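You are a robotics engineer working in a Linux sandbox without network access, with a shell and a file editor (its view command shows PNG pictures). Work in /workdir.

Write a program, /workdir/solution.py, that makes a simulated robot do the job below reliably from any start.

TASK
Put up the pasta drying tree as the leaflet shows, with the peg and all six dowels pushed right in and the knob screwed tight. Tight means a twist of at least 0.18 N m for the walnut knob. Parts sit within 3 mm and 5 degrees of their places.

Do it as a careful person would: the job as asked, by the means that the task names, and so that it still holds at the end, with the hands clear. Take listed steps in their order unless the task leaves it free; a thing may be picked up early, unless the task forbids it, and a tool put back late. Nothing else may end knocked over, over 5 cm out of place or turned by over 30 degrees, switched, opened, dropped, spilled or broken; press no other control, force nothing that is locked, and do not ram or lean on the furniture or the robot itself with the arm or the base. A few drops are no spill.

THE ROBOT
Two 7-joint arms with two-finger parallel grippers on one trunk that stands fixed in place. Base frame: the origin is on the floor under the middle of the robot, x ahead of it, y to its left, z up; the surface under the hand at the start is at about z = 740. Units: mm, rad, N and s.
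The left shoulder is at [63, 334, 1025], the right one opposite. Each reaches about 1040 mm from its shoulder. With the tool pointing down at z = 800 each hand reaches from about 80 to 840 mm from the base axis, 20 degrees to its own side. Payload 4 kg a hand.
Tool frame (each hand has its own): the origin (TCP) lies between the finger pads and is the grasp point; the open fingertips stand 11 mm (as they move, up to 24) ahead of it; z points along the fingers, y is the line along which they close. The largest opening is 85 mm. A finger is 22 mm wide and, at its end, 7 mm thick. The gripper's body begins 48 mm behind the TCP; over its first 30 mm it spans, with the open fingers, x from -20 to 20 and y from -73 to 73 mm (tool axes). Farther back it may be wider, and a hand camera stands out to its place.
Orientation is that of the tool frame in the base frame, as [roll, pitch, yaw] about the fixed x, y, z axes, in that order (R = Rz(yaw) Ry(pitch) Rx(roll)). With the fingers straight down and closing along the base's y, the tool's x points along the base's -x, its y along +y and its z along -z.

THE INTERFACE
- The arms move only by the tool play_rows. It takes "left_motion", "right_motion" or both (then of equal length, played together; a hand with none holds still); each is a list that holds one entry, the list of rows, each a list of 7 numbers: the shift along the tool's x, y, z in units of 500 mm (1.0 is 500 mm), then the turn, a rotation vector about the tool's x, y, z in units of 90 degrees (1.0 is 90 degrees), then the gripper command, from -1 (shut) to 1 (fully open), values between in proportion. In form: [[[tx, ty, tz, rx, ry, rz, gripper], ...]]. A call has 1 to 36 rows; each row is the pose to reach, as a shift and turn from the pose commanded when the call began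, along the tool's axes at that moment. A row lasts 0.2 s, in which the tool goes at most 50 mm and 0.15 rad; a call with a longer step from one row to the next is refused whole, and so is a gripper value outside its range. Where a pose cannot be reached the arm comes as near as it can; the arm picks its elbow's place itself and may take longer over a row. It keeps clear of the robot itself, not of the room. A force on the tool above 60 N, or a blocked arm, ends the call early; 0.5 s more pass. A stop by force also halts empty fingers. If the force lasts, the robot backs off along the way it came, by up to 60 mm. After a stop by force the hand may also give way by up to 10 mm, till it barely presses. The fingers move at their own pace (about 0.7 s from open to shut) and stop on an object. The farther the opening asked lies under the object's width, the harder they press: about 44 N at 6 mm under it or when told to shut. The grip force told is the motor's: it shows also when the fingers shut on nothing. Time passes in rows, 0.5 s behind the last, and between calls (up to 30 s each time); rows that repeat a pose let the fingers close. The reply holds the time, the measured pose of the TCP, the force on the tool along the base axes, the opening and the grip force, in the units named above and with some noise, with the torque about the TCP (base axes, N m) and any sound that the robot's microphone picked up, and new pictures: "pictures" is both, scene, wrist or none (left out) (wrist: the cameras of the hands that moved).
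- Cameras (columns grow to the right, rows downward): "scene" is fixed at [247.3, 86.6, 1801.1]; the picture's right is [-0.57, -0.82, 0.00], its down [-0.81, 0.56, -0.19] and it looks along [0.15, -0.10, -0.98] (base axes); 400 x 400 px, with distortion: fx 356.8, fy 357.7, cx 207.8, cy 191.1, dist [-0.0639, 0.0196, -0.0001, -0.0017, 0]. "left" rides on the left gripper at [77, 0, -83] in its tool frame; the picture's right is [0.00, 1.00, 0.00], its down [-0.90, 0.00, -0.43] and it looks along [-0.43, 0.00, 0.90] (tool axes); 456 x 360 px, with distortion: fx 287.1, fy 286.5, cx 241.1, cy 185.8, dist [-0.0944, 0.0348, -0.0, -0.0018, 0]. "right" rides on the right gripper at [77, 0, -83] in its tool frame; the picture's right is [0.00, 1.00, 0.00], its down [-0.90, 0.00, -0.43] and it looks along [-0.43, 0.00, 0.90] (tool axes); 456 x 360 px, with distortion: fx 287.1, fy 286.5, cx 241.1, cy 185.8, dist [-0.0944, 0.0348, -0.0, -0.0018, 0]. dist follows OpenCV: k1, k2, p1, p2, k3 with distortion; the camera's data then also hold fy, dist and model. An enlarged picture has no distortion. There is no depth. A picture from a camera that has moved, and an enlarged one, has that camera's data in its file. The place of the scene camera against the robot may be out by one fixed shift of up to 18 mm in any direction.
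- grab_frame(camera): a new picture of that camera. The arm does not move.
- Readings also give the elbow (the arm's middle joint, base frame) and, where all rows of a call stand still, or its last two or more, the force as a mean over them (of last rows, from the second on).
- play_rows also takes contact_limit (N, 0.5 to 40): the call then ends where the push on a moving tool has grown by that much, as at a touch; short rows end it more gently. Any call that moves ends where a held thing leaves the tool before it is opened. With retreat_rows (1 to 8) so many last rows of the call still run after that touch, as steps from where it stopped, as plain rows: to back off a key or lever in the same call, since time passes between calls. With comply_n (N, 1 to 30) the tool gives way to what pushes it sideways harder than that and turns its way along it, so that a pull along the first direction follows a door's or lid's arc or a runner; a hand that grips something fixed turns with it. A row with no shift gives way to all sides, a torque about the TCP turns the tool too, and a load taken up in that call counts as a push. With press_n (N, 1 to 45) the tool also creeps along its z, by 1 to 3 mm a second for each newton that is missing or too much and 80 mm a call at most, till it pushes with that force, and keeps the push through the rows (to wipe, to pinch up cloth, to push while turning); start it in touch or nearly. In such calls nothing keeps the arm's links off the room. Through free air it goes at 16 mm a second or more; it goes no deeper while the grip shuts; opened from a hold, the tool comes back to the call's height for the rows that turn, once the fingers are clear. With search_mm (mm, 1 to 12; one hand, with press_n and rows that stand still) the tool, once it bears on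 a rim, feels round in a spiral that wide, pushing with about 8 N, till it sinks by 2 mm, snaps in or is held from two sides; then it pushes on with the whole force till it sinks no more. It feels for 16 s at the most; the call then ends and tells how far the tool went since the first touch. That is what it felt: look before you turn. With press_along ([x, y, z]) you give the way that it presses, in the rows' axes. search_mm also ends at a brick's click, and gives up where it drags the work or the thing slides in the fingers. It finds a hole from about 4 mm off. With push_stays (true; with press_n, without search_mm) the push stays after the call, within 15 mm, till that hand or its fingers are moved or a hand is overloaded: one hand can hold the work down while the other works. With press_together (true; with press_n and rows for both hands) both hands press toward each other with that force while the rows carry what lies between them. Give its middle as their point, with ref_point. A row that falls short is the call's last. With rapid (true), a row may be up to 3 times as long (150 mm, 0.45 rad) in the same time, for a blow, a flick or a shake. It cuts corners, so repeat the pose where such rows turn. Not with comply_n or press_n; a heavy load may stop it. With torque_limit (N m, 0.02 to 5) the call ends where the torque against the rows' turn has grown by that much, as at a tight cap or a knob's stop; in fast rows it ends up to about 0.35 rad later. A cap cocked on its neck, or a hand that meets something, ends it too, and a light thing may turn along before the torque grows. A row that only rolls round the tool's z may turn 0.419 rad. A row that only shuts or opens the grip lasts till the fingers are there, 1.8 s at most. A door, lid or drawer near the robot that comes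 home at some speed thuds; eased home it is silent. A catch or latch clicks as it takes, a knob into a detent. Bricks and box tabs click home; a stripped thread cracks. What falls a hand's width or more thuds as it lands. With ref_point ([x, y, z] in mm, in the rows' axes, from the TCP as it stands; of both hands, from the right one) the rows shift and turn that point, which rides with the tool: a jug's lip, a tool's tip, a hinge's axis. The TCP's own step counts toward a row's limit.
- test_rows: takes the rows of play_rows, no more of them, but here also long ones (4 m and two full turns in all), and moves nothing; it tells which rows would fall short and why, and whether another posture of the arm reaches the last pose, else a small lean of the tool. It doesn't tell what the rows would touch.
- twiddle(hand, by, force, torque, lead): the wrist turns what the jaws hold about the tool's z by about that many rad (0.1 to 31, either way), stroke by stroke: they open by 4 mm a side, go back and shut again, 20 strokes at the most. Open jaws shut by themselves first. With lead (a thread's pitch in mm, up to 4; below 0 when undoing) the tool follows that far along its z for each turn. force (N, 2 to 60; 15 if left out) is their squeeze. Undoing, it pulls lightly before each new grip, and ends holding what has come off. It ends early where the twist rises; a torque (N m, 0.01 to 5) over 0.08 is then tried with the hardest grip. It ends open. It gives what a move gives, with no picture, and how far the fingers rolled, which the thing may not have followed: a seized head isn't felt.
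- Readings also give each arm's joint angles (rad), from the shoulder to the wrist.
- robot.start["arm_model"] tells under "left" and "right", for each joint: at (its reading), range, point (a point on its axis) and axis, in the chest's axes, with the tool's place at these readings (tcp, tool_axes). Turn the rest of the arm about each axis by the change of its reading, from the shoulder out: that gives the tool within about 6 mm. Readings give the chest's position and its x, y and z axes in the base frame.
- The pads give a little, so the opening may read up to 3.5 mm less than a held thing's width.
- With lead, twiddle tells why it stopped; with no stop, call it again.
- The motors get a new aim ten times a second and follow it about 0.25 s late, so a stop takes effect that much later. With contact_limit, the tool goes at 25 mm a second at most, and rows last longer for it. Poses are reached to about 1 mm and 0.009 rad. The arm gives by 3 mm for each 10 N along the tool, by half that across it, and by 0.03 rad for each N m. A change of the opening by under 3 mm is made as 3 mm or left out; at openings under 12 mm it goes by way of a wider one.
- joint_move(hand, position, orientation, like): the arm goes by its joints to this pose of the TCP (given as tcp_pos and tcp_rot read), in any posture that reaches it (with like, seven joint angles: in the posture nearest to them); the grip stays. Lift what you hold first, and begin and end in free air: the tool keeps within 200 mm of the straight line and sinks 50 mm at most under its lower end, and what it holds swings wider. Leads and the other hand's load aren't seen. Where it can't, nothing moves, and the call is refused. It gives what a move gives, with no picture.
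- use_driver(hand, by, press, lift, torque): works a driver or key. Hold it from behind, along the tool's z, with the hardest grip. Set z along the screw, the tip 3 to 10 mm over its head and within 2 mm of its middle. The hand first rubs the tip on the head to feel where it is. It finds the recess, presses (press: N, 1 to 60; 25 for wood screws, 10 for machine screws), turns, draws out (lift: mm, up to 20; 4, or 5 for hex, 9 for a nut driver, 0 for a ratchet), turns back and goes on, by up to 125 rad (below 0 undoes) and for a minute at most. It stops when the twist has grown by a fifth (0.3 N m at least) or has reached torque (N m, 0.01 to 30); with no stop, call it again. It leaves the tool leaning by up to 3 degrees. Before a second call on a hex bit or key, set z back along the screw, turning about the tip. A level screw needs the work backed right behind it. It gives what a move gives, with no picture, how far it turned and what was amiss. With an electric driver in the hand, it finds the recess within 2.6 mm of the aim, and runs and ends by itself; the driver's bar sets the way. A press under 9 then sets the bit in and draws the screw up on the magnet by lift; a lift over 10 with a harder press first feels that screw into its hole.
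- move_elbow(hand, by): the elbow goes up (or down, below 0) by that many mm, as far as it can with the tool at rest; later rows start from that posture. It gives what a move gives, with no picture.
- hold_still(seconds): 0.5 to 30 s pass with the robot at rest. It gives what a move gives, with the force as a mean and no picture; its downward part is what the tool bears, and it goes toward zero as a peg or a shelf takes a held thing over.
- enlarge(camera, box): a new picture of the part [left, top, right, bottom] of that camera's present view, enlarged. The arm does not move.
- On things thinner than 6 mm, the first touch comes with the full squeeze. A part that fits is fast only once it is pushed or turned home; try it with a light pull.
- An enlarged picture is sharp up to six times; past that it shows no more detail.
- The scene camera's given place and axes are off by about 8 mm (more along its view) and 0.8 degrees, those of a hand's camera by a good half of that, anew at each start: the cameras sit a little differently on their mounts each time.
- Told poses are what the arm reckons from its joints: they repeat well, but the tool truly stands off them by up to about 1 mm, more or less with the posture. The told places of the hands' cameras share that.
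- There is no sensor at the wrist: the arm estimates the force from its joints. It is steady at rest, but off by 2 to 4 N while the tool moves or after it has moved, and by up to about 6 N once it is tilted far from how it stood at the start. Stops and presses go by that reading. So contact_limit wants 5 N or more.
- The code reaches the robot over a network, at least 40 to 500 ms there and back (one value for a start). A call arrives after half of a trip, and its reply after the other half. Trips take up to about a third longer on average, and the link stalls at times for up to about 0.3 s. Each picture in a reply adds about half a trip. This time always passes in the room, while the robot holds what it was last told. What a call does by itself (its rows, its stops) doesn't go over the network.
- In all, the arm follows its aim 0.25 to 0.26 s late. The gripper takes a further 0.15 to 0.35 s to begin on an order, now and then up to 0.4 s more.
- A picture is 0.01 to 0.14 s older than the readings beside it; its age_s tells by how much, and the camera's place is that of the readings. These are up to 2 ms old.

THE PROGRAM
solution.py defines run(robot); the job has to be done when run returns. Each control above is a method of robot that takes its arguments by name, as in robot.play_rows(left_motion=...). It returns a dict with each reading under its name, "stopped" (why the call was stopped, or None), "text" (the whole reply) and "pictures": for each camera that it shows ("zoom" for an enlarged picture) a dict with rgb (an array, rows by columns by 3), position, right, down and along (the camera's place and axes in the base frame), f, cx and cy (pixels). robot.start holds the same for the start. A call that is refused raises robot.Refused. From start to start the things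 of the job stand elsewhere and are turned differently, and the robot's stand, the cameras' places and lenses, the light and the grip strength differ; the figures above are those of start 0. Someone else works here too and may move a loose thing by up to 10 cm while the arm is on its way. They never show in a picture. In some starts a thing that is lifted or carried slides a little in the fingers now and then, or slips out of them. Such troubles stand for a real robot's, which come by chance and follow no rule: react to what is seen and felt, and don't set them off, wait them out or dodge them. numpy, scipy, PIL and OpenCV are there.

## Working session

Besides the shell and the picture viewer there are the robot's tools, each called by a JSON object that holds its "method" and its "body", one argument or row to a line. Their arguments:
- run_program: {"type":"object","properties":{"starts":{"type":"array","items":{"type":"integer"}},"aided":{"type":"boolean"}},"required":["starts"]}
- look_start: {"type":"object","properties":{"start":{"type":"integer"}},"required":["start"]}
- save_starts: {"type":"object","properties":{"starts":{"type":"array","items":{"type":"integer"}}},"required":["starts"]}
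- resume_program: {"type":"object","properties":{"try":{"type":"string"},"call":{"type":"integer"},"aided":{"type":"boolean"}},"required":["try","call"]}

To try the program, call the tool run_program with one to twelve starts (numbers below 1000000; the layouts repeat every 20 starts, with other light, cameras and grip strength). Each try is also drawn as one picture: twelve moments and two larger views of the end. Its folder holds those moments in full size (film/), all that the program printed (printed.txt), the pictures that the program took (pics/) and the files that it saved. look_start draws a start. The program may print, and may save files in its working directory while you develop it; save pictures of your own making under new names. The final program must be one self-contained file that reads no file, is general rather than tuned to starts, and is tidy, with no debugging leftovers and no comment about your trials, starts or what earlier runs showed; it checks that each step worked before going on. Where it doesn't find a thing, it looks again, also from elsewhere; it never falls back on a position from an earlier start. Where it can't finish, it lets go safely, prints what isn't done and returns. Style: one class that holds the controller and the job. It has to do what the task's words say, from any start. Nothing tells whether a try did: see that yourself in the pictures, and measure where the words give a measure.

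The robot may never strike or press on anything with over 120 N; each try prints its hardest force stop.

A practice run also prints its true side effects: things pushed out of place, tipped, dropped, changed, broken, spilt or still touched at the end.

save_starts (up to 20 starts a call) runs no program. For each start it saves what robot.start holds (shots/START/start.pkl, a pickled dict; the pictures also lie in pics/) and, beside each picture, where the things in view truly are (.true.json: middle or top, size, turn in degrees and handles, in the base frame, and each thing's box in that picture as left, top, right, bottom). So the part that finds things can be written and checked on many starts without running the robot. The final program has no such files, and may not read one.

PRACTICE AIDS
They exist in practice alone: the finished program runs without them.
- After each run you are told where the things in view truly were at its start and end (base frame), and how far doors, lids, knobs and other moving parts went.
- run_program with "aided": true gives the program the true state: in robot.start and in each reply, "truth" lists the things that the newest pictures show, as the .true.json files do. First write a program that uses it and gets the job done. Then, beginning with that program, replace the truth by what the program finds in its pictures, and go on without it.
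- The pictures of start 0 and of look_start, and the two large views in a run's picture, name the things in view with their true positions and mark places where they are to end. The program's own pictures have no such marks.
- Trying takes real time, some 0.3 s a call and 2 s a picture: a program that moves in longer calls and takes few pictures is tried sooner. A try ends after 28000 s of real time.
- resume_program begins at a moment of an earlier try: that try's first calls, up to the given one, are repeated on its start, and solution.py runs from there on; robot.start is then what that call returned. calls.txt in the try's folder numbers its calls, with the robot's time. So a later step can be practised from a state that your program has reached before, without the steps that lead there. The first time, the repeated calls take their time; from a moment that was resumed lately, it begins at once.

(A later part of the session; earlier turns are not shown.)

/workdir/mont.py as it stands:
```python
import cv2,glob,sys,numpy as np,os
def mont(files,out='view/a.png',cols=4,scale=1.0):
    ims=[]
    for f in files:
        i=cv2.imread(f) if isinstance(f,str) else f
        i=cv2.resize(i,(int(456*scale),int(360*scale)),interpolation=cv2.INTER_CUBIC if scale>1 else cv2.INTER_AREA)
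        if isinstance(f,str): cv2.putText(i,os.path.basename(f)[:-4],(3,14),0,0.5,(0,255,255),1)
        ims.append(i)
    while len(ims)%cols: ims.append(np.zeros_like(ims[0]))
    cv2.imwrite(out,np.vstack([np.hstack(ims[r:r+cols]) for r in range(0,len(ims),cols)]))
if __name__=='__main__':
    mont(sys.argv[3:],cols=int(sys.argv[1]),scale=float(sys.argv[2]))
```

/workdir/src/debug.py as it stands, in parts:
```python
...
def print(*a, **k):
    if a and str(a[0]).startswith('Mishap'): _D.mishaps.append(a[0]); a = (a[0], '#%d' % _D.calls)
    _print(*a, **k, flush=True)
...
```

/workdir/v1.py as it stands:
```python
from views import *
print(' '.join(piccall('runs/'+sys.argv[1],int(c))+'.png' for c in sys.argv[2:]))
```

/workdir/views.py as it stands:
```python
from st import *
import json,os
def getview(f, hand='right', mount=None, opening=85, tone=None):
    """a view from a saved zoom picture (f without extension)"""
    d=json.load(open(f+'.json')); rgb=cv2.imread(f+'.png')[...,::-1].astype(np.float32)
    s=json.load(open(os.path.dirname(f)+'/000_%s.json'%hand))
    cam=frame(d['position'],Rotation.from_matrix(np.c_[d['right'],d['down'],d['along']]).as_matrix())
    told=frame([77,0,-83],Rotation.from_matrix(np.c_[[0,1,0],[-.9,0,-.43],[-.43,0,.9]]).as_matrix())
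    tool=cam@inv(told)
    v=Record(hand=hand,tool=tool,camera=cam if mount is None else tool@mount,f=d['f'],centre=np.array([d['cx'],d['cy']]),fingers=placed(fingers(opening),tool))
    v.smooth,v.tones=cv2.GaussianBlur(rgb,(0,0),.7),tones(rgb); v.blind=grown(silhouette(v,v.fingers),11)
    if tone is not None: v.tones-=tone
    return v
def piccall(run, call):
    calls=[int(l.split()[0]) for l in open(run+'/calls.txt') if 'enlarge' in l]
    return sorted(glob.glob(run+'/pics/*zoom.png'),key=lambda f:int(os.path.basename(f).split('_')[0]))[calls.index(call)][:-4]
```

View /workdir/runs/047_start93/film.png

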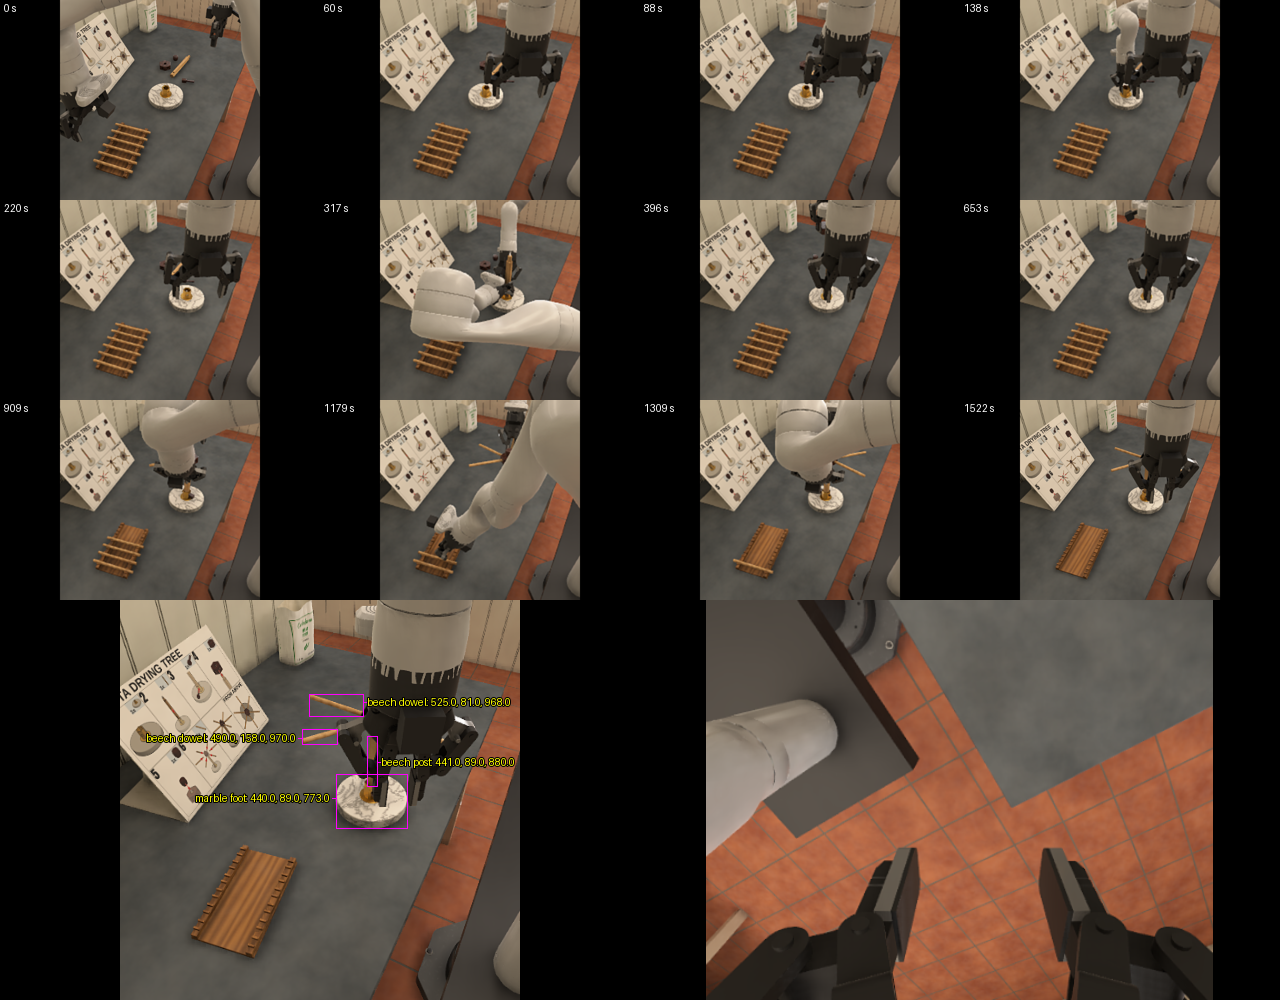

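```bash
cd /workdir && F=""; for s in 90 92 93; do L=$(awk '$4=="enlarge" {print $1}' runs/047_start$s/calls.txt | tail -5 | tr '\n' ' '); set -- $L; F="$F $(python3 v1.py 047_start$s $1 $3 $4 $5)"; done; python3 - <<'EOF'
calls=[l.split() for l in open('runs/047_start99/calls.txt')]
s=''.join({'hold_still':'h','enlarge':'L','play_rows':'p','joint_move':'j','twiddle':'T'}[c[3]] for c in calls)
k=s.index('hLpppjpjpjhL'); print(calls[k+1][0], [c[0] for c in calls[:k+2] if c[3]=='enlarge'][-5:])
open('/tmp/l99','w').write(' '.join([c[0] for c in calls[:k+2] if c[3]=='enlarge'][-4:]))
EOF
python3 mont.py 4 0.8 $F $(python3 v1.py 047_start99 $(cat /tmp/l99))
```

```text
313 ['282', '293', '296', '299', '313']
```

View /workdir/view/a.png

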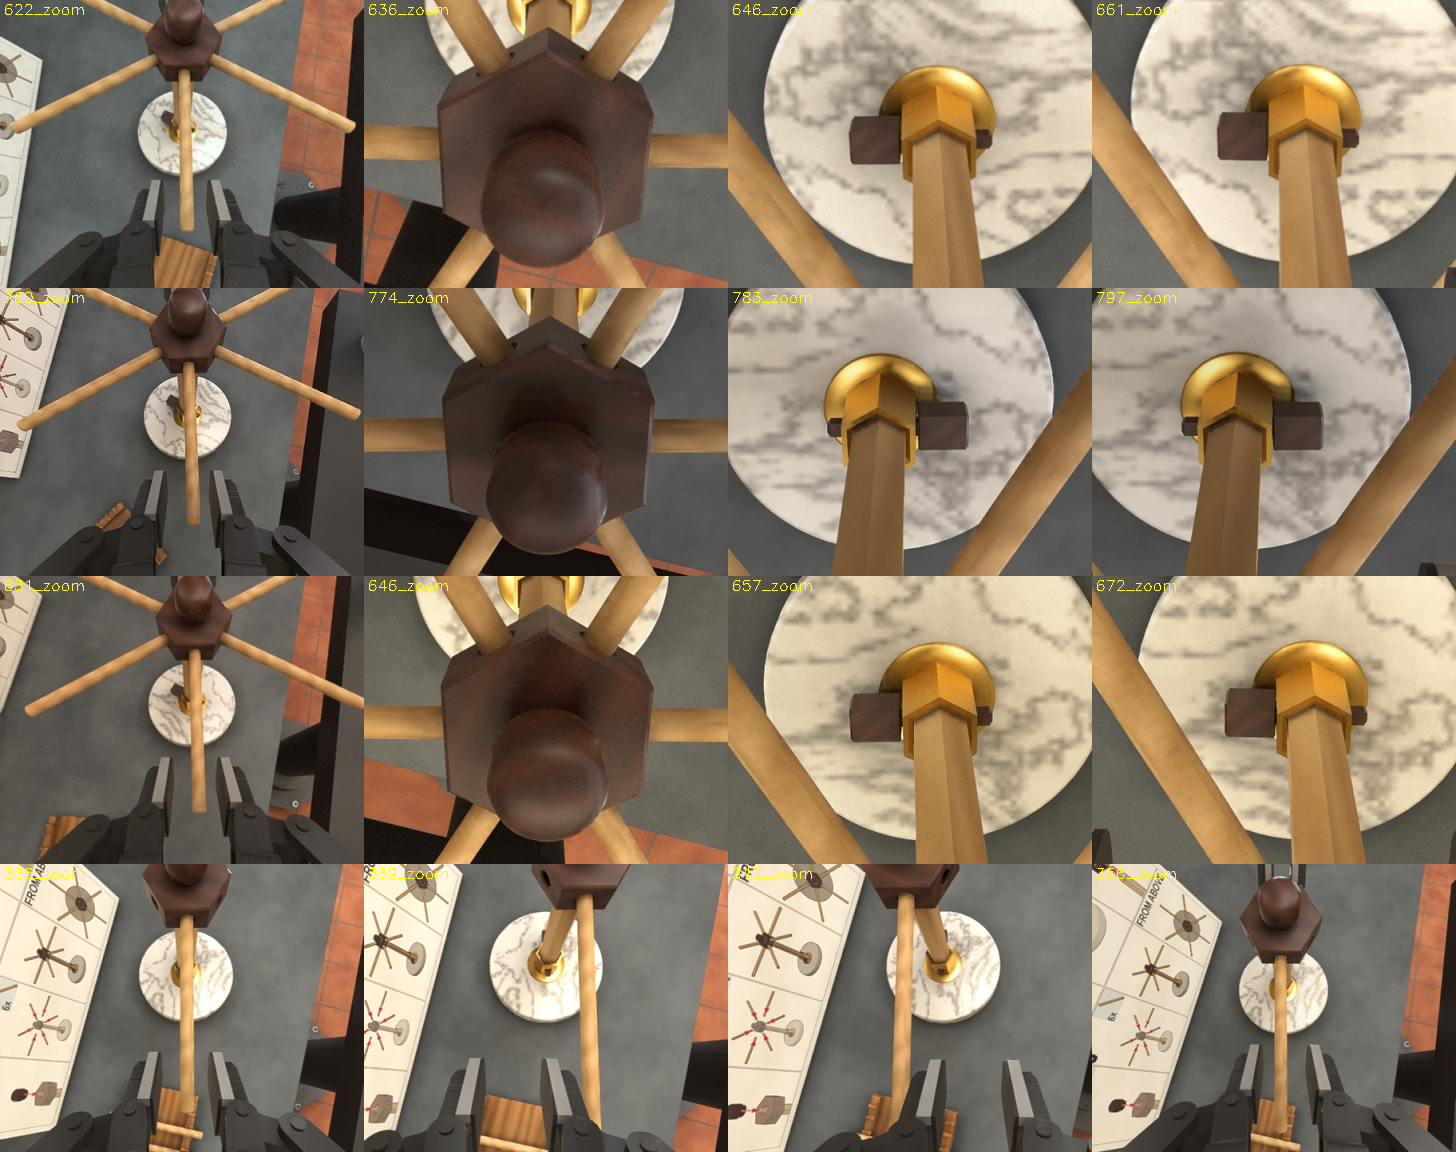

